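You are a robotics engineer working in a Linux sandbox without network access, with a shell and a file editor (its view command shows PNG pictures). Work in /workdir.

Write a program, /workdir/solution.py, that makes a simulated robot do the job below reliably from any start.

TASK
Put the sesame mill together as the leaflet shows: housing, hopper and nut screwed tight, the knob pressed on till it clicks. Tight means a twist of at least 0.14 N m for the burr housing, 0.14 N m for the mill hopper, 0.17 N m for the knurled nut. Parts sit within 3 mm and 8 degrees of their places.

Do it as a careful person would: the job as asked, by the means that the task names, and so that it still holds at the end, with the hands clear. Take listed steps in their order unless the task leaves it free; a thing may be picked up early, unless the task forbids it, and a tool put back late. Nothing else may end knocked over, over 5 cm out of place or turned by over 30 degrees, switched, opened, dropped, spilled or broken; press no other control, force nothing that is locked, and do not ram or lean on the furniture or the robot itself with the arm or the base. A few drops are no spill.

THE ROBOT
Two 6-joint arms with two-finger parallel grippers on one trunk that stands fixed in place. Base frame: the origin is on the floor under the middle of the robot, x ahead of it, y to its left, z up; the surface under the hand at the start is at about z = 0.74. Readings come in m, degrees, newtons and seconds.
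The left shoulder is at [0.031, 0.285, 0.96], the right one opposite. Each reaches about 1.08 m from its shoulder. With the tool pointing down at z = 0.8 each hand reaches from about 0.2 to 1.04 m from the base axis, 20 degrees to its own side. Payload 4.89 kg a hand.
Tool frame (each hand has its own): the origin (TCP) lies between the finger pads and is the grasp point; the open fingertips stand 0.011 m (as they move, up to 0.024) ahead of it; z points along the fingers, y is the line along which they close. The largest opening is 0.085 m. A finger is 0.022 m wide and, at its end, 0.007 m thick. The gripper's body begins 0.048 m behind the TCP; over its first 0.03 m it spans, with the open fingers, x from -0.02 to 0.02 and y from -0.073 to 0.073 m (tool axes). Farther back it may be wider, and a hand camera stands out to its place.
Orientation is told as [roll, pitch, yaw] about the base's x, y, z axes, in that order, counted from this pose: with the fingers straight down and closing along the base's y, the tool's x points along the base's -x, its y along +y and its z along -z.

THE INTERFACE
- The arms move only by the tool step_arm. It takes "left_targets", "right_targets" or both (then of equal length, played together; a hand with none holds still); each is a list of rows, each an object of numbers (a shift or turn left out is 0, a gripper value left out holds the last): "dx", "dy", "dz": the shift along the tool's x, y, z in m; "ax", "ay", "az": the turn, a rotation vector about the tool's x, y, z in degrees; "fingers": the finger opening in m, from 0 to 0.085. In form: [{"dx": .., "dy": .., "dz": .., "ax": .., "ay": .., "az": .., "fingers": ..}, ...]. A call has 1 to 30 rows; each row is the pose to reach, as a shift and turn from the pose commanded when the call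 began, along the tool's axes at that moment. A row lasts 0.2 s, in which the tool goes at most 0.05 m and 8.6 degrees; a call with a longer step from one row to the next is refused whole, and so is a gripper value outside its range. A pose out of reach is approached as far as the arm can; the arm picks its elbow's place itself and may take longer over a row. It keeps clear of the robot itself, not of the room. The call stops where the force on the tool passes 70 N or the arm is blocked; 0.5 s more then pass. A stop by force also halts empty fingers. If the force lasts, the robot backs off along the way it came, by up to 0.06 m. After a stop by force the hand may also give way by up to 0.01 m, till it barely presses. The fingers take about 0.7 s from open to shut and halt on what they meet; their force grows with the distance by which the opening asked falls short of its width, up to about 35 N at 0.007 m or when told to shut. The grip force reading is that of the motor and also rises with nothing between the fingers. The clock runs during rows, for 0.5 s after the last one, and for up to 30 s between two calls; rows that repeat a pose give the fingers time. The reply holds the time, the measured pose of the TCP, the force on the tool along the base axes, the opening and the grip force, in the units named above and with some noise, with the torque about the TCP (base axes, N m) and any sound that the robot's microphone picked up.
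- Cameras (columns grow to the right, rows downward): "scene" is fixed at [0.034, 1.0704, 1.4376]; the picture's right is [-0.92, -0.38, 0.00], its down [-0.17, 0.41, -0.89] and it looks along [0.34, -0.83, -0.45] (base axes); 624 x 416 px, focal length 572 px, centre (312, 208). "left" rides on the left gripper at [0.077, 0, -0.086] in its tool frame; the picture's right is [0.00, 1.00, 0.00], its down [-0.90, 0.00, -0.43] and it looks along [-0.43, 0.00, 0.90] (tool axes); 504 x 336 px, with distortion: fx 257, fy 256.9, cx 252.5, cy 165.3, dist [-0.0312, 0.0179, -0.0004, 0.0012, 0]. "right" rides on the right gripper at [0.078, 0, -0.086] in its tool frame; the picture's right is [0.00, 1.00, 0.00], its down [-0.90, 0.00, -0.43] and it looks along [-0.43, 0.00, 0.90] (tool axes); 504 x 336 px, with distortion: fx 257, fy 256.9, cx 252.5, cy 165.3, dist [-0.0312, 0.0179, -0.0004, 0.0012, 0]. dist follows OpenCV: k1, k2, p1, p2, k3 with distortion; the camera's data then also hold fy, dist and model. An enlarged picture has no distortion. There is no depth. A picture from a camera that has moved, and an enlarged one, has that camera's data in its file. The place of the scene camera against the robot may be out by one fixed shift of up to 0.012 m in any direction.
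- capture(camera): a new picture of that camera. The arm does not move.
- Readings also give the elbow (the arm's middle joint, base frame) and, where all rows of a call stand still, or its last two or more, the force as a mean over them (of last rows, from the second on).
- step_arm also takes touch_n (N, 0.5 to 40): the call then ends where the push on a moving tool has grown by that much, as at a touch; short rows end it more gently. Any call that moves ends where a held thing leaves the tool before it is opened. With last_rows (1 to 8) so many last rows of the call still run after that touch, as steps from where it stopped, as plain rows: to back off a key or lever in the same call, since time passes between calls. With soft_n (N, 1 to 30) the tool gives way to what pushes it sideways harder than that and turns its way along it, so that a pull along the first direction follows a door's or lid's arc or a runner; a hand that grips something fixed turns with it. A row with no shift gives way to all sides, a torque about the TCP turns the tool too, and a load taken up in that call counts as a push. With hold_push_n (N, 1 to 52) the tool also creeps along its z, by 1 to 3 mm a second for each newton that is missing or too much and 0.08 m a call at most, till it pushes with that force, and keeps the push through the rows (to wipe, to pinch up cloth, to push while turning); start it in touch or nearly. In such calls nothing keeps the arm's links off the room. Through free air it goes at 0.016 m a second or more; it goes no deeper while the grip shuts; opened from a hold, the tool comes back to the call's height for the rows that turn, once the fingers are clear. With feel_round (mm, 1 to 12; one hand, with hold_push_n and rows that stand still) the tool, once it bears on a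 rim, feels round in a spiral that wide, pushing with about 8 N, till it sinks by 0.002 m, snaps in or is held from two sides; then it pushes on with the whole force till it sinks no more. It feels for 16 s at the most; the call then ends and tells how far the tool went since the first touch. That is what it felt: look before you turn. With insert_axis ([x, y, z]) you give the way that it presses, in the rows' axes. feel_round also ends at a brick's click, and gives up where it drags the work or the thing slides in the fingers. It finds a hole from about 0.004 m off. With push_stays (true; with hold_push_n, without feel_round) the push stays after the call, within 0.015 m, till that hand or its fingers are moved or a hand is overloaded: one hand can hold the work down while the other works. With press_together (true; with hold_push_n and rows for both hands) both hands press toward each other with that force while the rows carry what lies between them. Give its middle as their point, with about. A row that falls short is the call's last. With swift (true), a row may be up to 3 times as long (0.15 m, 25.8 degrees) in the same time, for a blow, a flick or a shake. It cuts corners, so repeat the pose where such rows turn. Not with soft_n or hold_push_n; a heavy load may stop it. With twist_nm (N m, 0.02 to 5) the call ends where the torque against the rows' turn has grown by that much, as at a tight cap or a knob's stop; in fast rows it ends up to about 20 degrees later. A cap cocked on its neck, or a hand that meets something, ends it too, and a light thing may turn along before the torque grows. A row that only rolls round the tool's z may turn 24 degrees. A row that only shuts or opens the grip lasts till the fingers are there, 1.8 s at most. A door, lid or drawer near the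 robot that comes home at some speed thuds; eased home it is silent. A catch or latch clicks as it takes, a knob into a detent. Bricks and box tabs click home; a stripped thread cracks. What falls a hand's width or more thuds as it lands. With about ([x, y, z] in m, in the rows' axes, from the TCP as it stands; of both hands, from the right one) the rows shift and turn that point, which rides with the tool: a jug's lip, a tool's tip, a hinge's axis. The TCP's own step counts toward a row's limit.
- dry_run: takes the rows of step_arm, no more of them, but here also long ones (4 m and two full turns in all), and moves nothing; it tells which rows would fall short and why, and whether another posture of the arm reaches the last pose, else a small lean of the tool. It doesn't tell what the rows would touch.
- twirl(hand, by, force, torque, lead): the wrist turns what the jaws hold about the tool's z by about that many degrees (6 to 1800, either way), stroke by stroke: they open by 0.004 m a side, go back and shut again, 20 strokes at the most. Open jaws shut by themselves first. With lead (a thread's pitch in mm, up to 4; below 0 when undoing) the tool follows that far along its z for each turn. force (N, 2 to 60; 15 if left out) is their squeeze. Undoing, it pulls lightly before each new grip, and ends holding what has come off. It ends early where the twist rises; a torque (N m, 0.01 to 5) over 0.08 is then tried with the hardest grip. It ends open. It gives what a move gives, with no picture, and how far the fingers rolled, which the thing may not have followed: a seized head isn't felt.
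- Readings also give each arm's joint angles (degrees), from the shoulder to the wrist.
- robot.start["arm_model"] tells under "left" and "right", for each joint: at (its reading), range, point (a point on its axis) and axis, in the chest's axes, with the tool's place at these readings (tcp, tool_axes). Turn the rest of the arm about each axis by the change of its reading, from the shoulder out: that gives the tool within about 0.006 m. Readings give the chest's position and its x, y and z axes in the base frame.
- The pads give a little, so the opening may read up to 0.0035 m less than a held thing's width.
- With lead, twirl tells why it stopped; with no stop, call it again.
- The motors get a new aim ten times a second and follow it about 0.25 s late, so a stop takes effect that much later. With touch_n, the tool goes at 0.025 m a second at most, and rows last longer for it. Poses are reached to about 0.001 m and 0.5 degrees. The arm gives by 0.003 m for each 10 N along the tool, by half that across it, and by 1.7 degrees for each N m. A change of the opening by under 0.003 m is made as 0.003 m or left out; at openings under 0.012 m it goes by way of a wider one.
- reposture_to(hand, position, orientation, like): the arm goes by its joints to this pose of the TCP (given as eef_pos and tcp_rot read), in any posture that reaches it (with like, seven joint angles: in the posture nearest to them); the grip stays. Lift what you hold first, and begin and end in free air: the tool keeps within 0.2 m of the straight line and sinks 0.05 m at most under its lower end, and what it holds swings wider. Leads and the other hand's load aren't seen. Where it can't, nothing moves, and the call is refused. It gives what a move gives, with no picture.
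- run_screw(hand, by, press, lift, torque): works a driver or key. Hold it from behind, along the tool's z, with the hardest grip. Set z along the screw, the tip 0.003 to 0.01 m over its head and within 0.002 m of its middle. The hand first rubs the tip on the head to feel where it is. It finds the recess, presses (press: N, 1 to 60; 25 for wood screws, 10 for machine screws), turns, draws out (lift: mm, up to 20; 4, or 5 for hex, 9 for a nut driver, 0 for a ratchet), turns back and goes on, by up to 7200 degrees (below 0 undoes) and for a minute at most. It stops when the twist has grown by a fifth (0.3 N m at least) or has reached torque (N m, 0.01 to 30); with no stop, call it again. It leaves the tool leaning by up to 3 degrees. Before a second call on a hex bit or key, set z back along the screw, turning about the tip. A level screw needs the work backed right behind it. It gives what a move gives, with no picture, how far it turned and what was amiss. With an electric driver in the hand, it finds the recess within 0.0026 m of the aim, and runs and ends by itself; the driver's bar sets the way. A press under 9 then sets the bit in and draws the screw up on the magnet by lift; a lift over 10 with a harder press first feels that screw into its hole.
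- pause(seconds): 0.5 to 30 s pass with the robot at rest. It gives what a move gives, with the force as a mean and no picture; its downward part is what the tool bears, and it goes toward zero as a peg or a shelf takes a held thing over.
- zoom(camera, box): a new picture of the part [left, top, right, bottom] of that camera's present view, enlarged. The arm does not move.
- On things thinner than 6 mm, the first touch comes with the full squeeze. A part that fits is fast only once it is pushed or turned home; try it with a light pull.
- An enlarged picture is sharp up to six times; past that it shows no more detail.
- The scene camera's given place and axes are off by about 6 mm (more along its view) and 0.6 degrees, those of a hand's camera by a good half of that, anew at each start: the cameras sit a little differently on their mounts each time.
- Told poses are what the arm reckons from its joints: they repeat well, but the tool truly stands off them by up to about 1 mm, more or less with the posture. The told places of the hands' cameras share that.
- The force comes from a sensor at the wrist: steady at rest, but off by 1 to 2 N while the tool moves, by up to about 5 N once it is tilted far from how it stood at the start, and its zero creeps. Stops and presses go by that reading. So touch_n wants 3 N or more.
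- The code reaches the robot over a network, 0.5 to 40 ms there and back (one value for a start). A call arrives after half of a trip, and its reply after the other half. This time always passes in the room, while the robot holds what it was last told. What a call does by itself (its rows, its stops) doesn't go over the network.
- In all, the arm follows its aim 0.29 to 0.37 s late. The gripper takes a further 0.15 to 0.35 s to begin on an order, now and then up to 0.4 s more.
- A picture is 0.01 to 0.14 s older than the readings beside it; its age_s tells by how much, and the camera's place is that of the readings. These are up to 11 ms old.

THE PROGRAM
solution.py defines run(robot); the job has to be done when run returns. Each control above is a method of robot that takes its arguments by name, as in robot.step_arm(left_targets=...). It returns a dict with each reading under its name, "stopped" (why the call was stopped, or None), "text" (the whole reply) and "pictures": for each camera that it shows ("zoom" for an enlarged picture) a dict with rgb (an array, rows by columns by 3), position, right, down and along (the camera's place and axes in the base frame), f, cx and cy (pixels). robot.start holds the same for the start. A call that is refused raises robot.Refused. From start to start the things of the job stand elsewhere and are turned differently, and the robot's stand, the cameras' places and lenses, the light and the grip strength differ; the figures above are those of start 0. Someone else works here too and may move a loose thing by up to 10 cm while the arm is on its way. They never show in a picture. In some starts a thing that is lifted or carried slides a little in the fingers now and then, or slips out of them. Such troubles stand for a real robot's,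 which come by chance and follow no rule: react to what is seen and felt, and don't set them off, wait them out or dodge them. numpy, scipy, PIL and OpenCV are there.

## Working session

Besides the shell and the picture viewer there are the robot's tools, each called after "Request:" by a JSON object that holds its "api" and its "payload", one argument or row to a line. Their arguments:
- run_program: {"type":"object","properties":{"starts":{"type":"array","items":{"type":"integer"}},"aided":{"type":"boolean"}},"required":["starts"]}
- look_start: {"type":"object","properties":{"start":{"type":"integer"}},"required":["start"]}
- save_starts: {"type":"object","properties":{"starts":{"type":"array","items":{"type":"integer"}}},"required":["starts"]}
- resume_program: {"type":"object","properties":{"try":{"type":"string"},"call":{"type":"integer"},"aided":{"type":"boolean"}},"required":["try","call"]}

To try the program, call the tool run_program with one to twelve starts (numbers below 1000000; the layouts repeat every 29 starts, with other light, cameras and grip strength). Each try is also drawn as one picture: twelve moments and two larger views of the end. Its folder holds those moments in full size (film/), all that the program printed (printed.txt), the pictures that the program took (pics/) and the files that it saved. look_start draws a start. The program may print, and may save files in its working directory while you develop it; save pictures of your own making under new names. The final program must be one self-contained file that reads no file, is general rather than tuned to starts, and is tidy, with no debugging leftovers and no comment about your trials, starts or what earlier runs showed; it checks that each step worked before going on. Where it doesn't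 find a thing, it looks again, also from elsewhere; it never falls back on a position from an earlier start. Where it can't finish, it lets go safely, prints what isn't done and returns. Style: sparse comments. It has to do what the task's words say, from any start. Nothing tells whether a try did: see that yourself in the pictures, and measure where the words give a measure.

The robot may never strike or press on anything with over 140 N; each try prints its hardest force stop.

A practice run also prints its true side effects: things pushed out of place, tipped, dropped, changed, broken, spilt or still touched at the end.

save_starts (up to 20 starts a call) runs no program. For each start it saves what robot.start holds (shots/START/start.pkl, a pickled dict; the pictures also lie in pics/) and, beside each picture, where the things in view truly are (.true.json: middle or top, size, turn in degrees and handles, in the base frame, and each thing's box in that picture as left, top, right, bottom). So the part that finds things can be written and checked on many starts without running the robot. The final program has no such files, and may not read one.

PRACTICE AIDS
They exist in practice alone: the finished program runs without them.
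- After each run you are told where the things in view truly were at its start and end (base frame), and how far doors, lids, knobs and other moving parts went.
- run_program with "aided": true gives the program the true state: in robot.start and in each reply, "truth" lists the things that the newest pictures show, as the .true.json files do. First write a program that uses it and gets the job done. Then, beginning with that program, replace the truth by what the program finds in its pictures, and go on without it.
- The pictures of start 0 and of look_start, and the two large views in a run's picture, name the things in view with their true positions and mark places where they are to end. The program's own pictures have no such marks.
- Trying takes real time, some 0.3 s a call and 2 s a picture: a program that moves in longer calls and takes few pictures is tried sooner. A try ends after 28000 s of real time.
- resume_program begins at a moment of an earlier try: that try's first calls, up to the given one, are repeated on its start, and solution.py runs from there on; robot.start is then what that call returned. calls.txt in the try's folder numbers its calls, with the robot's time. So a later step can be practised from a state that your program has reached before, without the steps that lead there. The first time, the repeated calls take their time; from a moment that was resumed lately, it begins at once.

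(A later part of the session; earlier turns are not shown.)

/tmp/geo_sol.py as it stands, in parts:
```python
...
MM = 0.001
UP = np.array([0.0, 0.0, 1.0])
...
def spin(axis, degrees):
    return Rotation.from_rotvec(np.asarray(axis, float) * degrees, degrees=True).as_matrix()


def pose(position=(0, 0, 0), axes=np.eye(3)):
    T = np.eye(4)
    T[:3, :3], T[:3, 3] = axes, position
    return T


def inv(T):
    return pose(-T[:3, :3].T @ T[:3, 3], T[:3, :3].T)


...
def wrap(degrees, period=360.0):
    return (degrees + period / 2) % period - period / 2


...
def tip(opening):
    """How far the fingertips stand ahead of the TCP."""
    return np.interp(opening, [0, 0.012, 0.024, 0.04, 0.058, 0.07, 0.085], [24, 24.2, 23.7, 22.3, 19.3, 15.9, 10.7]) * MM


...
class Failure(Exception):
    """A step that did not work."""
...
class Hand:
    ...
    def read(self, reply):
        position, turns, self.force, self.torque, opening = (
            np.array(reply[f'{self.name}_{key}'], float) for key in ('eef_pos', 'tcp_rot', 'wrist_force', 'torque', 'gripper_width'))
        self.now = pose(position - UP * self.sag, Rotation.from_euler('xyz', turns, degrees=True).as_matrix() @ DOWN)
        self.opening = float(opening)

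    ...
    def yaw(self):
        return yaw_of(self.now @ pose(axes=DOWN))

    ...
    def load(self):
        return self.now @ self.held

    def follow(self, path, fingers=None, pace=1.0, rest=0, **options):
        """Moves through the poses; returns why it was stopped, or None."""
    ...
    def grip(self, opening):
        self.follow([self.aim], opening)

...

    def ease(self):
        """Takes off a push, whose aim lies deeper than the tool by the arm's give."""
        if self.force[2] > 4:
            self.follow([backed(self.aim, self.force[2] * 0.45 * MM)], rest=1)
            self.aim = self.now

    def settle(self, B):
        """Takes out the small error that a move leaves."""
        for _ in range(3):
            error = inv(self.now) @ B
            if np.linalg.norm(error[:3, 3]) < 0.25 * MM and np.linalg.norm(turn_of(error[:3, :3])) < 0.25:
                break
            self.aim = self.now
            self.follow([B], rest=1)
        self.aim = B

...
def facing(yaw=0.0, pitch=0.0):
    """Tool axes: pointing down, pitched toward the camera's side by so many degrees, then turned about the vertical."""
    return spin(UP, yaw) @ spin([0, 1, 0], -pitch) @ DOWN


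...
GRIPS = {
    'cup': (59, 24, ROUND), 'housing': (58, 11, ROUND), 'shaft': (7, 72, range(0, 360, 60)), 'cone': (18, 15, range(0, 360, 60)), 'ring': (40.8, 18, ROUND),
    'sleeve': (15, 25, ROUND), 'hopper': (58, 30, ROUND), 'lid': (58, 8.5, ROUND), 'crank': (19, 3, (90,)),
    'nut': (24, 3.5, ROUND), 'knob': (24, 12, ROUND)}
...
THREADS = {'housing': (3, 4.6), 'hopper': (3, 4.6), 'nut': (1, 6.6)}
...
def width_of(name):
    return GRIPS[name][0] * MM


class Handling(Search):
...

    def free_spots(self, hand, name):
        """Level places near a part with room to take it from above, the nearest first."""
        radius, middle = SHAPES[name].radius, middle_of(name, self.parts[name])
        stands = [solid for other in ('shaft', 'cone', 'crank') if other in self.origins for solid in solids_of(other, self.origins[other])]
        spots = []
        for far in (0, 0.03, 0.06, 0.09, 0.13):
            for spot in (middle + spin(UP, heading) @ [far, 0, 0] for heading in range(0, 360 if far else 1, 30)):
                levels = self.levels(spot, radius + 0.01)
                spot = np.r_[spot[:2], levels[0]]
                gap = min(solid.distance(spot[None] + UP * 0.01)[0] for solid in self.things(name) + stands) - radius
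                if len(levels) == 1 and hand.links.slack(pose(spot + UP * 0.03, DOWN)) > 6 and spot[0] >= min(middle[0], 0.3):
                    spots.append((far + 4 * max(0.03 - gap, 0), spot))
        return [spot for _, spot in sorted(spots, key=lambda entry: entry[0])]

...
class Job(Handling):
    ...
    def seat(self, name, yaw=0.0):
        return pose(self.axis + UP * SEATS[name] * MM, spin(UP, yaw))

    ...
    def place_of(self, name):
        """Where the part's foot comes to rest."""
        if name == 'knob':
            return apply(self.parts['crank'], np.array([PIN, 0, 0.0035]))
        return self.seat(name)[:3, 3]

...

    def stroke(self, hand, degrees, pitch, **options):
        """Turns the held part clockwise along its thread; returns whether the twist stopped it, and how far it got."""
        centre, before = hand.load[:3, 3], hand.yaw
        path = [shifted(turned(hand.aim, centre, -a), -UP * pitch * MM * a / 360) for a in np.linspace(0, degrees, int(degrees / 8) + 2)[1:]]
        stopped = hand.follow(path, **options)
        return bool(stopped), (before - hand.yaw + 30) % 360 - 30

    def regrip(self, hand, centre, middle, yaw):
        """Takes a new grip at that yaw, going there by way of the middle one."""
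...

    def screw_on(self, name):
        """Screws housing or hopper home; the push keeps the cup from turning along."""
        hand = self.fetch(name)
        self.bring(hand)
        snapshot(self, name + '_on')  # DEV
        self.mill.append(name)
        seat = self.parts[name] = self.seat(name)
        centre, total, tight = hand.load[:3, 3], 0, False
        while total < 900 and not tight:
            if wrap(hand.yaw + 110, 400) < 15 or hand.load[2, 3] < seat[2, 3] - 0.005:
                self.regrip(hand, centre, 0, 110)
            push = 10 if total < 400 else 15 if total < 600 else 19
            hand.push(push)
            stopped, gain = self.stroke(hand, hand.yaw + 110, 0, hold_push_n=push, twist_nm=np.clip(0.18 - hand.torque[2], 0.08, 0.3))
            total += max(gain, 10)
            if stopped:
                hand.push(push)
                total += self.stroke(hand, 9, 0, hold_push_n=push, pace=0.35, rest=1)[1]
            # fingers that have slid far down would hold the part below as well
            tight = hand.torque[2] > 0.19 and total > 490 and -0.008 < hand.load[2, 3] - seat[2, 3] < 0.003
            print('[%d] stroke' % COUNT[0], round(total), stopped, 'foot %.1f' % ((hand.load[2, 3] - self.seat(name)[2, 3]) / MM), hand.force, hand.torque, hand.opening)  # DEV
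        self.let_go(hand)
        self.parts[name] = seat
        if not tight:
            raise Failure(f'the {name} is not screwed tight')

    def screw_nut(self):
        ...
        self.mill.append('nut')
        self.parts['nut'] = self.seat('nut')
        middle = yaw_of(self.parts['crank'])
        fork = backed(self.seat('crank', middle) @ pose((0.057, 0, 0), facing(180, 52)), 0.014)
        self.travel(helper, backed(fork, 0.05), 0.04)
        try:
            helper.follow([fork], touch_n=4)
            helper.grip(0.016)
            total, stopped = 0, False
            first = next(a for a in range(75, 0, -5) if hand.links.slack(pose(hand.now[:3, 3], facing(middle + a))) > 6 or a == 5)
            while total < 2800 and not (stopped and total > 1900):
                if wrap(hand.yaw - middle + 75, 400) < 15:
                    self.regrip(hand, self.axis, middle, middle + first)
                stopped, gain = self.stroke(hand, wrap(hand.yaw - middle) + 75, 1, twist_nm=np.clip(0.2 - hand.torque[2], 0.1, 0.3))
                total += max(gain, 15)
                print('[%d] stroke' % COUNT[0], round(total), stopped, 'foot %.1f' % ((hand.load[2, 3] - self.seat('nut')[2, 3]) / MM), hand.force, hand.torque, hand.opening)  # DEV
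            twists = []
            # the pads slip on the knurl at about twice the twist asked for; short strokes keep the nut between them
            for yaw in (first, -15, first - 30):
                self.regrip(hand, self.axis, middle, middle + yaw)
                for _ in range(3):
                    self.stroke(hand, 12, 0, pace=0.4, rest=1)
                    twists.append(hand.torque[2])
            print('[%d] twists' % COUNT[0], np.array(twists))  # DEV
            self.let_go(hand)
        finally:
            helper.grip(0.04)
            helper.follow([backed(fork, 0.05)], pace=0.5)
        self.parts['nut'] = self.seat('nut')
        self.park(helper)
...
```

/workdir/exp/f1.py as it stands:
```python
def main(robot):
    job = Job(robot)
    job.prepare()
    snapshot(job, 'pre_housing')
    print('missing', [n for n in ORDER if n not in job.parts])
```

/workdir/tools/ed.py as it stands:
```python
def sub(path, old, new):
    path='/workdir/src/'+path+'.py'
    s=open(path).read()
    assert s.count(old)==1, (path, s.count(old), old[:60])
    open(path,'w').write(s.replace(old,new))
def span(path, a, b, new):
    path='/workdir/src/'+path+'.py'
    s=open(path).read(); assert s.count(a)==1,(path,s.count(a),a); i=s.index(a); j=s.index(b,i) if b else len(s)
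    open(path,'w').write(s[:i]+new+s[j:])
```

```bash
cd /workdir && cat > /tmp/e.py <<'EOF'
exec(open('/workdir/tools/ed.py').read())
span('job','    def stroke(','    def screw_on','''    def screw_on''')
sub('job','    def screw_on    def screw_on','    def screw_on')
sub('job','''    def free_spots(''','''    def regrip(self, hand, foot, middle, yaw):
        """Takes a new grip at that yaw on the part whose foot is there, going by way of the middle yaw."""
        name = hand.part
        hand.ease()
        hand.grip(width_of(name) + 0.01)
        hand.aim = hand.now
        place = foot + UP * (GRIPS[name][1] * MM + tip(width_of(name)))
        hand.follow([pose(place, facing(a)) for a in np.linspace(middle + wrap(hand.yaw - middle), yaw, 3)], rest=1)
        hand.grip(0)
        hand.held = inv(hand.now) @ pose(foot)
        if abs(hand.opening - width_of(name)) > 0.004:
            raise Failure(f'the grip on the {name} was lost')

    def free_spots(''')
sub('hand','''    def ease(self):''','''    def roll(self, degrees, **options):
        """Turns clockwise about the tool's axis; returns whether the twist stopped it, and how far it got."""
        before = self.yaw
        stopped = self.follow([self.aim @ pose(axes=spin(UP, a)) for a in (degrees / 2, degrees)], **options)
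        return bool(stopped), (before - self.yaw + 30) % 360 - 30

    def ease(self):''')
sub('hand',"for _ in range(3):\n            error","for _ in range(2):\n            error")
sub('job',"self.regrip(hand, centre, 0, 110)","self.regrip(hand, np.r_[centre, max(hand.load[2, 3], seat[2, 3])], 0, 110)")
sub('job',"centre, total, tight = hand.load[:3, 3], 0, False","centre, total, tight = hand.load[:2, 3], 0, False")
sub('job',"self.stroke(hand, hand.yaw + 110, 0, hold_push_n=push,","hand.roll(hand.yaw + 110, pace=0.7 if total < 400 else 0.38, hold_push_n=push,")
sub('job',"self.stroke(hand, 9, 0, hold_push_n=push, pace=0.35, rest=1)[1]","hand.roll(9, pace=0.13, hold_push_n=push, rest=1)[1]")
sub('job',"self.regrip(hand, self.axis, middle, middle + first)","self.regrip(hand, seat + UP * max(start - pitch * total / 360, 0) * MM, middle, middle + first)")
sub('job',"self.stroke(hand, wrap(hand.yaw - middle) + 75, 1, twist_nm","hand.roll(wrap(hand.yaw - middle) + 75, twist_nm")
sub('job',"self.regrip(hand, self.axis, middle, middle + yaw)","self.regrip(hand, seat, middle, middle + yaw)")
sub('job',"self.stroke(hand, 12, 0, pace=0.4, rest=1)","hand.roll(12, pace=0.15, rest=1)")
sub('job',"            total, stopped = 0, False\n","            seat, (pitch, start), total, stopped = self.place_of('nut'), THREADS['nut'], 0, False\n")
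EOF
python /tmp/e.py; python tools/build.py --exp exp/f1.py --out /tmp/geo_sol.py && SOL=/tmp/geo_sol.py python tools/geo.py 0 8 | cut -c1-200 | head -20; python tools/build.py
```

```text
0 ok rows 1674 calls 267 slack 4.0 ('lid', 'right', '(227.5 -208.5 829.2 t0.0>2 y-0.0)', 'travel', 'locate') leaflet 42 ('sleeve',) [] [] 12s
8 ok rows 1754 calls 277 slack 6.0 ('prep', 'left', '(891.5 66.0 864.6 t0.0>-68 y45.0)', 'travel', 'locate') leaflet 44 ('ring',) [] [] 10s
```

Request:
{"api": "run_program", "payload": {
  "starts": [13,15,18,8]
}}

```text
start 13: the program ran to its end; ended at 884 s after 600 calls; force stops 0; side effects: sm knob on the floor; picture: runs/034_start13/film.png
truly, at the start (base frame, m): mill cup middle [0.68, 0.075, 0.763], turned 50.0 degrees; mill shaft middle [0.679, 0.285, 0.803], turned -90.0 degrees; cone burr middle [0.606, 0.346, 0.762], turned 75.0 degrees; ring burr middle [0.779, 0.488, 0.752], turned -155.0 degrees; spacer sleeve middle [0.534, 0.255, 0.771], turned 18.0 degrees; hopper lid middle [0.55, -0.017, 0.748], turned 102.0 degrees; mill crank middle [0.697, -0.203, 0.768], turned -100.0 degrees; burr housing middle [0.47, 0.449, 0.764], turned -46.0 degrees; mill hopper middle [0.668, -0.334, 0.774], turned -14.0 degrees; knurled nut middle [0.659, -0.184, 0.757], turned -118.0 degrees; crank knob middle [0.462, -0.138, 0.755], turned 169.0 degrees; crank board middle [0.602, -0.225, 0.749], turned -100.0 degrees; burr board middle [0.589, 0.366, 0.752], turned -90.0 degrees; mill leaflet middle [0.891, 0.045, 0.873], turned -89.0 degrees
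truly, at the end (base frame, m): mill cup middle [0.685, 0.076, 0.763], turned 37.0 degrees; ring burr middle [0.686, 0.076, 0.804], turned -128.0 degrees; spacer sleeve middle [0.685, 0.077, 0.841], turned 17.0 degrees; hopper lid middle [0.685, 0.076, 0.852], turned 102.0 degrees; mill crank middle [0.678, 0.108, 0.872], turned 102.0 degrees; burr housing middle [0.685, 0.076, 0.793], turned -128.0 degrees; mill hopper middle [0.685, 0.076, 0.825], turned -82.0 degrees; knurled nut middle [0.642, -0.194, 0.761], turned -44.0 degrees; crank knob middle [0.31, -0.067, 0.012], turned -42.0 degrees; burr board middle [0.589, 0.366, 0.752], turned -90.0 degrees; napkin middle [0.712, -0.644, 0.763], its own corners [[0.72, -0.66, 0.74], [0.803, -0.628, 0.741], [0.652, -0.625, 0.793], [0.617, -0.601, 0.741]], 15% lying open
[159] held cone (743.1 75.5 907.2 t1.5>-135 y38.4) SLID match 0.46 (-0.8 0.0 -38.6 t0.0>-122 y30.0) -> (-1.1 -0.3 -37.5 t1.5>-126 y38.3)
[204] held sleeve (745.1 75.2 902.7 t0.8>-82 y-0.1) SLID match 0.71 (0.2 -0.5 -48.9 t0.0>-114 y-0.1) -> (2.3 -0.5 -51.5 t0.8>-81 y-0.1)
[308] STOP stopped in row 3 (right hand): the held thing left the tool; the commanded pose is now the measured one
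Again: the nut slipped out.
[367] held nut (645.3 -195.5 773.8 t6.5>13 y-0.1) SLID match 0.33 (1.4 0.5 -31.2 t15.4>-179 y-15.5) -> (-2.8 0.0 -28.5 t9.0>-179 y-15.2)
Again: the nut is not where it was.
[431] SOUND heard: thud
[432] SOUND heard: thud
[434] held nut (650.1 -190.5 776.0 t15.6>-134 y-1.2) SLID match 0.25 (1.8 0.5 -30.8 t15.1>180 y-45.9) -> (2.3 0.4 -24.9 t30.9>-180 y-49.1)
Again: the nut is not where it was.
Again: the nut was not found.
Again: the nut was not found.
Not finished: the nut is not where it was. Not done: nut, knob.
end t=884 calls=600

start 15: the program ran to its end; ended at 797 s after 470 calls; force stops 0; side effects: none; picture: runs/034_start15/film.png
truly, at the start (base frame, m): mill cup middle [0.416, 0.022, 0.763], turned -42.0 degrees; mill shaft middle [0.519, 0.213, 0.803], turned -79.0 degrees; cone burr middle [0.409, 0.237, 0.762], turned 52.0 degrees; ring burr middle [0.285, 0.138, 0.757], turned 82.0 degrees; spacer sleeve middle [0.408, 0.349, 0.771], turned -68.0 degrees; hopper lid middle [0.483, -0.468, 0.756], turned -173.0 degrees; mill crank middle [0.525, -0.294, 0.768], turned -90.0 degrees; burr housing middle [0.703, 0.297, 0.755], turned 166.0 degrees; mill hopper middle [0.282, -0.247, 0.771], turned -130.0 degrees; knurled nut middle [0.378, -0.336, 0.757], turned -71.0 degrees; crank knob middle [0.393, -0.148, 0.752], turned -33.0 degrees; mill leaflet middle [0.74, -0.069, 0.873], turned -79.0 degrees; burr board middle [0.416, 0.274, 0.752], turned -79.0 degrees; crank board middle [0.435, -0.332, 0.749], turned -90.0 degrees
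truly, at the end (base frame, m): mill cup middle [0.414, 0.023, 0.763], turned -41.0 degrees; mill shaft middle [0.413, 0.023, 0.833], turned -109.0 degrees; cone burr middle [0.414, 0.023, 0.806], turned 12.0 degrees; ring burr middle [0.414, 0.022, 0.804], turned 97.0 degrees; spacer sleeve middle [0.413, 0.023, 0.841], turned -83.0 degrees; hopper lid middle [0.414, 0.023, 0.852], turned -174.0 degrees; mill crank middle [0.412, 0.056, 0.872], turned 93.0 degrees; burr housing middle [0.414, 0.023, 0.793], turned 96.0 degrees; mill hopper middle [0.414, 0.023, 0.825], turned 158.0 degrees; knurled nut middle [0.413, 0.024, 0.884], turned 115.0 degrees; crank knob middle [0.41, 0.09, 0.881], turned -7.0 degrees; crank board middle [0.435, -0.332, 0.749], turned -90.0 degrees; napkin middle [0.512, -0.794, 0.763], its own corners [[0.52, -0.81, 0.74], [0.603, -0.778, 0.741], [0.452, -0.775, 0.793], [0.417, -0.751, 0.741]], 15% lying open; burr board middle [0.416, 0.274, 0.752], turned -79.0 degrees
[195] held sleeve (473.6 21.2 902.1 t0.5>66 y-0.0) SLID match 0.73 (0.3 0.5 -49.1 t0.2>180 y0.1) -> (2.2 0.3 -52.0 t0.5>99 y0.1)
[469] STOP stopped in row 1 (right hand): the held thing left the tool; the commanded pose is now the measured one
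The mill is put together.
end t=798 calls=470

start 18: the program ran to its end; ended at 809 s after 454 calls; force stops 0; side effects: none; picture: runs/034_start18/film.png
truly, at the start (base frame, m): mill cup middle [0.623, -0.077, 0.763], turned 54.0 degrees; mill shaft middle [0.64, 0.159, 0.803], turned -94.0 degrees; cone burr middle [0.607, 0.293, 0.762], turned -23.0 degrees; ring burr middle [0.748, 0.255, 0.752], turned 77.0 degrees; spacer sleeve middle [0.501, 0.447, 0.762], turned -14.0 degrees; hopper lid middle [0.498, -0.432, 0.757], turned 4.0 degrees; mill crank middle [0.664, -0.311, 0.768], turned -94.0 degrees; burr housing middle [0.462, 0.237, 0.764], turned 163.0 degrees; mill hopper middle [0.68, -0.442, 0.774], turned 82.0 degrees; knurled nut middle [0.571, -0.325, 0.757], turned -170.0 degrees; crank knob middle [0.676, -0.206, 0.752], turned -54.0 degrees; crank board middle [0.571, -0.343, 0.749], turned -94.0 degrees; burr board middle [0.556, 0.246, 0.752], turned -94.0 degrees; mill leaflet middle [0.855, -0.01, 0.873], turned -91.0 degrees
truly, at the end (base frame, m): mill cup middle [0.622, -0.078, 0.763], turned 50.0 degrees; mill shaft middle [0.622, -0.077, 0.833], turned -113.0 degrees; cone burr middle [0.622, -0.078, 0.806], turned -51.0 degrees; ring burr middle [0.622, -0.078, 0.804], turned 92.0 degrees; spacer sleeve middle [0.622, -0.077, 0.841], turned -31.0 degrees; hopper lid middle [0.622, -0.077, 0.852], turned 5.0 degrees; mill crank middle [0.62, -0.045, 0.872], turned 92.0 degrees; burr housing middle [0.622, -0.078, 0.793], turned 92.0 degrees; mill hopper middle [0.622, -0.078, 0.825], turned 9.0 degrees; knurled nut middle [0.622, -0.076, 0.884], turned 12.0 degrees; crank knob middle [0.619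, -0.01, 0.881], turned -99.0 degrees; crank board middle [0.571, -0.343, 0.749], turned -94.0 degrees
[174] held ring (680.3 -58.9 903.8 t1.4>-146 y-84.5) SLID match 0.50 (-0.3 -0.4 -40.2 t0.5>101 y-105.3) -> (0.8 -0.1 -41.3 t1.5>-175 y-105.4)
[197] held sleeve (679.9 -80.3 898.9 t4.9>-0 y0.3) SLID match 0.69 (0.0 0.1 -48.1 t0.4>89 y0.1) -> (-2.0 -0.4 -49.6 t4.8>3 y0.0)
[283] held crank (624.6 -20.2 906.1 t1.7>-88 y89.9) SLID match 0.70 (0.8 -0.2 -26.6 t0.5>-180 y0.0) -> (1.0 0.1 -27.8 t1.5>175 y-0.2)
The mill is put together.
end t=809 calls=454

start 8: the program ran to its end; ended at 615 s after 362 calls; force stops 0; side effects: none; picture: runs/034_start8/film.png
truly, at the start (base frame, m): mill cup middle [0.853, 0.026, 0.763], turned 126.0 degrees; mill shaft middle [0.864, 0.26, 0.803], turned -90.0 degrees; cone burr middle [0.757, 0.395, 0.762], turned 62.0 degrees; ring burr middle [0.944, 0.354, 0.752], turned -77.0 degrees; spacer sleeve middle [0.645, 0.372, 0.771], turned 3.0 degrees; hopper lid middle [0.635, -0.195, 0.757], turned 57.0 degrees; mill crank middle [0.867, -0.228, 0.768], turned -94.0 degrees; burr housing middle [0.701, 0.139, 0.755], turned -12.0 degrees; mill hopper middle [0.628, -0.396, 0.77], turned 101.0 degrees; knurled nut middle [0.777, -0.206, 0.757], turned 56.0 degrees; crank knob middle [0.651, -0.334, 0.761], turned -63.0 degrees; burr board middle [0.774, 0.34, 0.752], turned -90.0 degrees; crank board middle [0.774, -0.259, 0.749], turned -94.0 degrees
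truly, at the end (base frame, m): mill cup middle [0.815, 0.025, 0.763], turned 131.0 degrees; mill shaft middle [0.814, 0.026, 0.833], turned -91.0 degrees; cone burr middle [0.815, 0.026, 0.806], turned 97.0 degrees; ring burr middle [0.815, 0.025, 0.804], turned -79.0 degrees; spacer sleeve middle [0.814, 0.026, 0.841], turned 0.0 degrees; hopper lid middle [0.815, 0.026, 0.852], turned 53.0 degrees; mill crank middle [0.789, 0.047, 0.871], turned 141.0 degrees; burr housing middle [0.815, 0.025, 0.793], turned -80.0 degrees; mill hopper middle [0.815, 0.025, 0.825], turned 31.0 degrees; knurled nut middle [0.813, 0.027, 0.89], turned 11.0 degrees; crank knob middle [0.652, -0.334, 0.761], turned -63.0 degrees
[173] held shaft (842.7 76.8 822.2 t1.4>35 y29.2) SLID match 0.56 (-0.1 -1.1 -95.7 t0.2>-180 y-29.9) -> (0.9 -0.2 -97.0 t1.2>-25 y-30.5)
[195] held cone (841.9 73.6 903.9 t0.5>137 y97.3) SLID match 0.69 (-0.0 -0.1 -39.0 t0.2>-117 y30.1) -> (-0.1 -0.4 -38.1 t0.4>69 y38.0)
[240] held sleeve (845.1 75.7 902.5 t0.8>37 y60.2) SLID match 0.67 (-0.1 -0.1 -48.4 t0.2>-153 y0.2) -> (1.5 -0.3 -48.7 t0.5>-12 y0.2)
[354] held nut (773.7 68.0 902.3 t0.8>-71 y135.1) SLID match 0.68 (-0.1 0.2 -27.5 t0.0>-177 y0.1) -> (1.1 -0.1 -28.1 t0.8>164 y0.1)
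Not finished: the left arm finds no clear way. Not done: nut, knob.
end t=616 calls=362
```

```bash
cd /workdir; ls; wc -l src/*.py
```

```text
exp
geo18.pkl
pics
runs
shots
solution.py
src
src_old
start0
tools
  109 src/dev.py
   28 src/devmove.py
  129 src/hand.py
  518 src/job.py
  142 src/kin.py
  118 src/scene.py
  214 src/search.py
  135 src/shapes.py
   87 src/survey.py
  153 src/vision.py
 1633 total
```

```bash
cd /workdir; cat src/kin.py src/shapes.py
```

```text
import numpy as np
import cv2
from scipy.optimize import least_squares, linear_sum_assignment
from scipy.spatial.transform import Rotation

MM = 0.001
UP = np.array([0.0, 0.0, 1.0])
DOWN = np.diag([-1.0, 1.0, -1.0])


def unit(v):
    return v / np.maximum(np.linalg.norm(v, axis=-1, keepdims=True), 1e-12)


def spin(axis, degrees):
    return Rotation.from_rotvec(np.asarray(axis, float) * degrees, degrees=True).as_matrix()


def pose(position=(0, 0, 0), axes=np.eye(3)):
    T = np.eye(4)
    T[:3, :3], T[:3, 3] = axes, position
    return T


def inv(T):
    return pose(-T[:3, :3].T @ T[:3, 3], T[:3, :3].T)


def apply(T, points):
    return points @ T[:3, :3].T + T[:3, 3]


def shifted(T, by):
    return pose(T[:3, 3] + by, T[:3, :3])


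def backed(T, by):
    return T @ pose((0, 0, -by))


def turned(T, centre, degrees):
    """A pose turned about the vertical through centre."""
    return pose(centre, spin(UP, degrees)) @ pose(-centre) @ T


def posture(tilt, heading):
    """Axes of a part whose top leans by tilt toward the heading."""
    return spin(UP, heading) @ spin([0, 1, 0], tilt)


def yaw_of(T):
    return np.degrees(np.arctan2(T[1, 0], T[0, 0]))


def tilt_of(T):
    return angle(T[:3, 2], UP)


def wrap(degrees, period=360.0):
    return (degrees + period / 2) % period - period / 2


def angle(a, b):
    return np.degrees(np.arccos(np.clip(unit(a) @ unit(b), -1, 1)))


def turn_of(R):
    return Rotation.from_matrix(R).as_rotvec(degrees=True)


def between(A, B, share):
    return pose(A[:3, 3] + share * (B[:3, 3] - A[:3, 3]), A[:3, :3] @ spin(turn_of(A[:3, :3].T @ B[:3, :3]), share))


class Linkage:
    """Closed-form kinematics of one arm, elbow up, worked out for the left and mirrored for the right."""

    def __init__(self, model, chest):
        p = np.array(model['point']) + chest
        self.mirror = np.diag([1.0, np.sign(p[0, 1] - chest[1]), 1.0, 1.0])
        self.shoulder, self.base = p[0], self.mirror[:3, :3] @ p[0]
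        self.limits = np.array(model['range'])[[0, 1, 3, 4, 5, 6]]
        self.upper, self.fore, self.side, self.neck, self.tool = 0.425, 0.392, 0.134, 0.1, 0.242

    def solve(self, T):
        """Joint angles and the places of elbow and wrist joints; None if out of reach."""
        T = self.mirror @ T @ self.mirror
        d = T[:3, 2]
        third = T[:3, 3] - self.tool * d
        v = third - self.base
        span = np.hypot(v[0], v[1])
        if span < self.side + 0.02:
            return None
        q1 = -np.arctan2(v[1], v[0]) - np.arcsin(self.side / span)
        ahead, across = np.array([np.cos(q1), -np.sin(q1), 0]), np.array([np.sin(q1), np.cos(q1), 0])
        w = unit(np.cross(d, across))
        second = third - self.neck * w
        first = second + self.side * across
        r, z = (first - self.base) @ ahead, first[2] - self.base[2]
        bend = (r * r + z * z - self.upper ** 2 - self.fore ** 2) / (2 * self.upper * self.fore)
        if abs(bend) > 1:
            return None
        q3 = np.arccos(bend)
        q2 = np.arctan2(r, z) - np.arctan2(self.fore * np.sin(q3), self.upper + self.fore * bend)
        q4 = q2 + q3 + np.arctan2(w[2], w @ ahead)
        q5 = np.arccos(-d @ across)
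        q6 = np.arctan2(np.cross(w, T[:3, 0]) @ d, -w @ T[:3, 0])
        elbow = self.base + self.upper * (np.sin(q2) * ahead + np.cos(q2) * UP)
        return np.degrees([q1, q2, q3, q4, q5, q6]), np.array([elbow, first, second, third]) @ self.mirror[:3, :3]

    def slack(self, T):
        """Degrees to the nearest joint limit, singular posture, or posture in which the arm meets the robot."""
        found = self.solve(T)
        if found is None:
            return -90.0
        q = found[0]
        backward = q[1] + 44 + 0.65 * min(q[0] + 45, 0)
        return min((q - self.limits[:, 0]).min(), (self.limits[:, 1] - q).min(), q[2] - 12, 160 - q[2], q[4] - 14, 166 - q[4], backward)

    def raised(self, T, height):
        """The pose lifted to that height, leaning outward if need be, or as near to it as the arm reaches."""
        across = unit(np.cross(T[:3, 3] - self.shoulder, UP))
        lifted = (pose(T[:3, 3] + UP * lift, spin(across, lean) @ T[:3, :3]) for lift in np.arange(height - T[2, 3], 1e-4, -0.01) for lean in (0, 4, 8, 14))
        return next((P for P in lifted if self.slack(P) > 4), T)

    def polar(self, T):
        q = self.solve(T)[0]
        p = (self.mirror @ T)[:3, 3] - self.base
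        return np.array([q[0], (spin(UP, q[0]) @ p)[0], p[2], q[3] - q[1] - q[2], q[4], q[5]])

    def from_polar(self, u):
        R = spin([0, 1, 0], -u[3]) @ spin([1, 0, 0], u[4] - 90) @ spin(UP, u[5]) @ DOWN
        swing = spin(UP, -u[0])
        p = self.base + swing @ [u[1], self.tool * R[1, 2] - self.side, u[2]]
        return self.mirror @ pose(p, swing @ R) @ self.mirror

    def arc(self, A, B):
        """A way from A to B that swings round the shoulder and unwinds the wrist."""
        a, b = self.polar(A), self.polar(B)
        size = abs(b - a)
        n = int(max(np.linalg.norm(B[:3, 3] - A[:3, 3]) / 0.03, (size[0] + size[3:].sum()) / 10, 0)) + 1
        return [self.from_polar(a + (b - a) * k / n) for k in range(1, n)] + [B]


def outline(corners, closed=True, gap=1.0):
    """Points and tangents along a polyline."""
    corners = np.array(corners, float)
    ends = np.roll(corners, -1, 0)
    pieces = []
    for a, b in list(zip(corners, ends))[:None if closed else -1]:
        n = int(np.linalg.norm(b - a) / gap + 0.5) or 1
        pieces.append(np.c_[a + np.outer((np.arange(n) + 0.5) / n, b - a), np.tile(unit(b - a), (n, 1))])
    return np.vstack(pieces)


def loop(r, z, x=0.0, wave=0.0, lobes=0):
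    a = np.linspace(0, 2 * np.pi, int(np.clip(4 * r + 12, 6 * lobes, 72)), endpoint=False)
    r = r + wave * np.cos(lobes * a)
    points = np.c_[x + r * np.cos(a), r * np.sin(a), z + 0 * a]
    return np.c_[points, unit(np.roll(points, -1, 0) - np.roll(points, 1, 0))]


def hexagon(flats, z):
    a = np.radians(np.arange(30, 390, 60))
    return outline(np.c_[np.c_[np.cos(a), np.sin(a)] * flats / np.sqrt(3), z + 0 * a], gap=0.7)


def both_ends(edges):
    return np.vstack([edges, edges * [-1, -1, 1, -1, -1, 1]])


class Shape:
    """A turned part in mm: its half section (r, z) counter-clockwise, the circles that show, and its key edges."""

    def __init__(self, section, rims, keys=(), period=0, opaque=None, rounded=np.inf, lobed=False):
        self.section = np.array(section) * MM
        self.radius, self.height = self.section.max(0)
        self.middle = UP * self.height / 2
        self.reach = np.hypot(self.radius, self.height / 2)
        self.period, self.lobed = period, lobed
        scale = [MM] * 3 + [1] * 3
        self.rims = np.vstack([loop(r, z) for r, z in rims]) * scale
        self.keys = np.vstack([np.empty((0, 6)), *keys]) * scale
        filled = np.zeros((600, 300), np.uint8)
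        for polygon in opaque or [section]:
            cv2.fillPoly(filled, [np.int32(np.round(np.array(polygon) * 5)) + [0, 10]], 1)
        self.filled = cv2.erode(filled, np.ones((5, 5), np.uint8)) > 0
        flanks = outline(self.section, gap=1.5 * MM)
        self.flanks = flanks[flanks[:, 3] > 0.2]
        self.skin = np.array([spin(UP, 137.5 * k) @ [r, 0, z] for k, (r, z, _, _) in enumerate(flanks) if r > 0.25 * self.radius])
        self.bends = np.vstack([np.empty((0, 10))] + [
            np.c_[loop(*here) * scale, np.tile(np.r_[np.subtract(here, before), np.subtract(after, here)], (len(loop(*here)), 1))]
            for before, here, after in zip(section, section[1:], section[2:]) if here[1] >= rounded and after[1] > here[1]])

    def hides(self, points, eye):
        rays = unit(eye - points)
        nearest = ((self.middle - points) * rays).sum(1, keepdims=True)
        start = np.maximum(nearest - self.reach, 0)
        t = start + np.maximum(nearest + self.reach - start, 0) * np.linspace(0, 1, 40)
        x, y, z = (points[:, None, k] + t * rays[:, None, k] for k in range(3))
        rows = np.clip(z * 5000 + 10.5, 0, 599).astype(int)
        return self.filled[rows, np.minimum(np.hypot(x, y) * 5000 + 0.5, 299).astype(int)].any(1)

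    def edges(self, eye, keyed):
        """Points and tangents of the edges seen from eye, all in the part's frame."""
        r, z, dr, dz = self.flanks.T
        c = (r + dr / dz * (eye[2] - z)) / max(np.hypot(*eye[:2]), 1e-6)
        r, z, dr, dz, c = np.tile(np.array([r, z, dr, dz, c])[:, abs(c) < 0.97], 2)
        a = np.arctan2(eye[1], eye[0]) + np.arccos(c) * np.repeat([1, -1], len(c) // 2)
        sides = np.c_[r * np.cos(a), r * np.sin(a), z, dr * np.cos(a), dr * np.sin(a), dz]
        ray = eye - self.bends[:, :3]
        out = (ray[:, :2] * unit(self.bends[:, :2])).sum(1, keepdims=True)
        grazed = (out * self.bends[:, 7::2] - ray[:, 2:] * self.bends[:, 6::2]).prod(1) < 0
        found = self.keys if keyed and self.lobed else np.vstack([self.rims, sides, self.bends[grazed, :6]] + [self.keys] * keyed)
        return found[~self.hides(found[:, :3], eye)]


PIN = 68 * MM
SHAPES = {
    'cup': Shape(
        [(0, 0), (42.8, 0), (42.4, 6.5), (30.5, 14), (29, 38), (25.3, 38), (25.3, 45.2), (24.4, 46), (21, 46), (21, 8), (0, 8)],
        [(42.9, 0.5), (42.4, 6.5), (30.5, 14), (29, 38), (25.3, 45.2), (24.4, 46), (20.98, 46)]),
    'housing': Shape(
        [(25.7, 0), (29.2, 0), (28.8, 22), (25.3, 22), (25.3, 29.2), (24.4, 30), (21, 30), (21, 14.2), (16.5, 14.2),
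         (16.5, 8), (25.7, 8)],
        [(29.2, 0), (29, 8), (28.8, 22), (25.3, 29.2), (24.4, 30), (21, 30), (16.5, 14.2), (16.5, 8), (7, 12.2), (4.2, 12.2)],
        [both_ends(outline([(21, s * 4.5, 30), (24.6, s * 4.5, 30)], False, 0.25)) for s in (-1, 1)]
        + [edges[abs(edges[:, 1]) > 5] for edges in (loop(24.4, 30), loop(25.3, 29.2))]
        + [outline(np.array([(7.5, s * 1.8, 12), (16, s * 1.8, 12)]) @ spin(UP, -a), False, 0.5) for s in (-1, 1) for a in (90, 210, 330)], 360),
    'shaft': Shape(
        [(0, 0), (2, 0), (3, 1), (3, 11), (7, 11), (7, 13.7), (3.8, 13.7), (3.8, 93.5), (2.9, 96.5), (2.9, 106), (2, 107.5),
         (0, 107.5)],
        [(2, 0), (7, 11), (7, 13.7), (2, 107.5), (2.9, 106)], [hexagon(7, 93.5)], 60),
    'tip': Shape(
        [(0, 88), (3.5, 88), (3.5, 93.5), (2.9, 96.5), (2.9, 106), (2, 107.5), (0, 107.5)], [(2, 107.5), (2.9, 106)], [hexagon(7, 93.5)], 60),
    'cone': Shape(
        [(4, 0), (12, 0), (12, 1.5), (8.9, 12.9), (8.7, 25.3), (8, 26.3), (4, 26.3)], [(12.4, 1.5), (9, 25.3), (4.05, 26.3)],
        [hexagon(7.7, 26.3), loop(9, 25.3, wave=-0.5, lobes=6), loop(9.3, 12.9, wave=-0.5, lobes=6), loop(12.4, 1.5, wave=0.45, lobes=12)],
        60, lobed=True),
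    'ring': Shape(
        [(13.5, 0), (20.4, 0), (20.4, 24), (17, 24)], [(20.4, 0), (20.3, 24), (16.95, 24), (13.5, 0)],
        [both_ends(outline([(20.3, -3, z), (24.3, -3, z), (24.3, 3, z), (20.3, 3, z)], False, 0.6)) for z in (9, 15)], 180),
    'sleeve': Shape(
        [(4.4, 0), (7.5, 0), (7.5, 45), (4.4, 45)], [(7.4, 0), (7.3, 45), (4.9, 45), (4.9, 0)]),
    'hopper': Shape(
        [(25.7, 0), (29.2, 0), (29, 49.4), (28.2, 50), (25.7, 50)],
        [(29.2, 0), (29.2, 7), (29, 49.5), (25.7, 50), (25.7, 19.2), (25.7, 16.4), (18, 19.2), (18, 16.4)],
        opaque=[[(25.7, 0), (29.2, 0), (29.2, 7), (25.7, 7)], [(18, 16.4), (25.7, 16.4), (25.7, 19.2), (18, 19.2)]]),
    'lid': Shape(
        [(8, 0), (24, 0), (25.2, 1.2), (25.2, 7), (29, 7), (29, 15.4), (27.5, 17), (8, 17)],
        [(24, 0), (29, 7), (29, 15.4), (27.5, 17), (8, 17), (8, 0)]),
    'crank': Shape(
        [(4, 0), (9.5, 0), (9.5, 12.3), (4, 12.3)], [(9.5, 0), (9.5, 12.3), (4.05, 12.3)],
        [hexagon(7.7, 12.3), loop(2.6, 17.5, 68),
         outline([(11, -5.75, 3.5), (73.3, -5.75, 3.5), (73.3, 5.75, 3.5), (11, 5.75, 3.5)], False, 1.5)], 360),
    'nut': Shape(
        [(3, 0), (7.5, 0), (12, 3.7), (12, 13.3), (11, 15.1), (0, 16.6), (0, 13), (3, 13)],
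        [(12.1, 3.7), (12.1, 13.3), (11, 15.1), (7.5, 0), (3.5, 0)]),
    'knob': Shape(
        [(3.2, 0), (7.8, 0), (11.1, 12), (11.8, 16), (12, 24), (9, 28.3), (5, 29.5), (0, 30), (0, 15), (3.2, 15)],
        [(7.8, 0), (4, 0)], rounded=5),
}


def tip(opening):
    """How far the fingertips stand ahead of the TCP."""
    return np.interp(opening, [0, 0.012, 0.024, 0.04, 0.058, 0.07, 0.085], [24, 24.2, 23.7, 22.3, 19.3, 15.9, 10.7]) * MM


def finger_boxes(opening):
    """Low and high corners of pads and knuckles in the tool's frame."""
    y, z = opening / 2, tip(opening)
    boxes = np.array([[(-0.011, y, z - 0.038), (0.011, y + 0.007, z)],
                      [(-0.008, y, z - 0.038), (0.008, y + 0.014, z - 0.009)],
                      [(-0.019, y + 0.001, -0.06), (0.019, y + 0.018, z - 0.038)],
                      [(-0.014, y, -0.08), (0.014, 0.058 + 0.35 * y, z - 0.046)]])
    return np.vstack([boxes, np.sort(boxes * [1, -1, 1], 1)])
```

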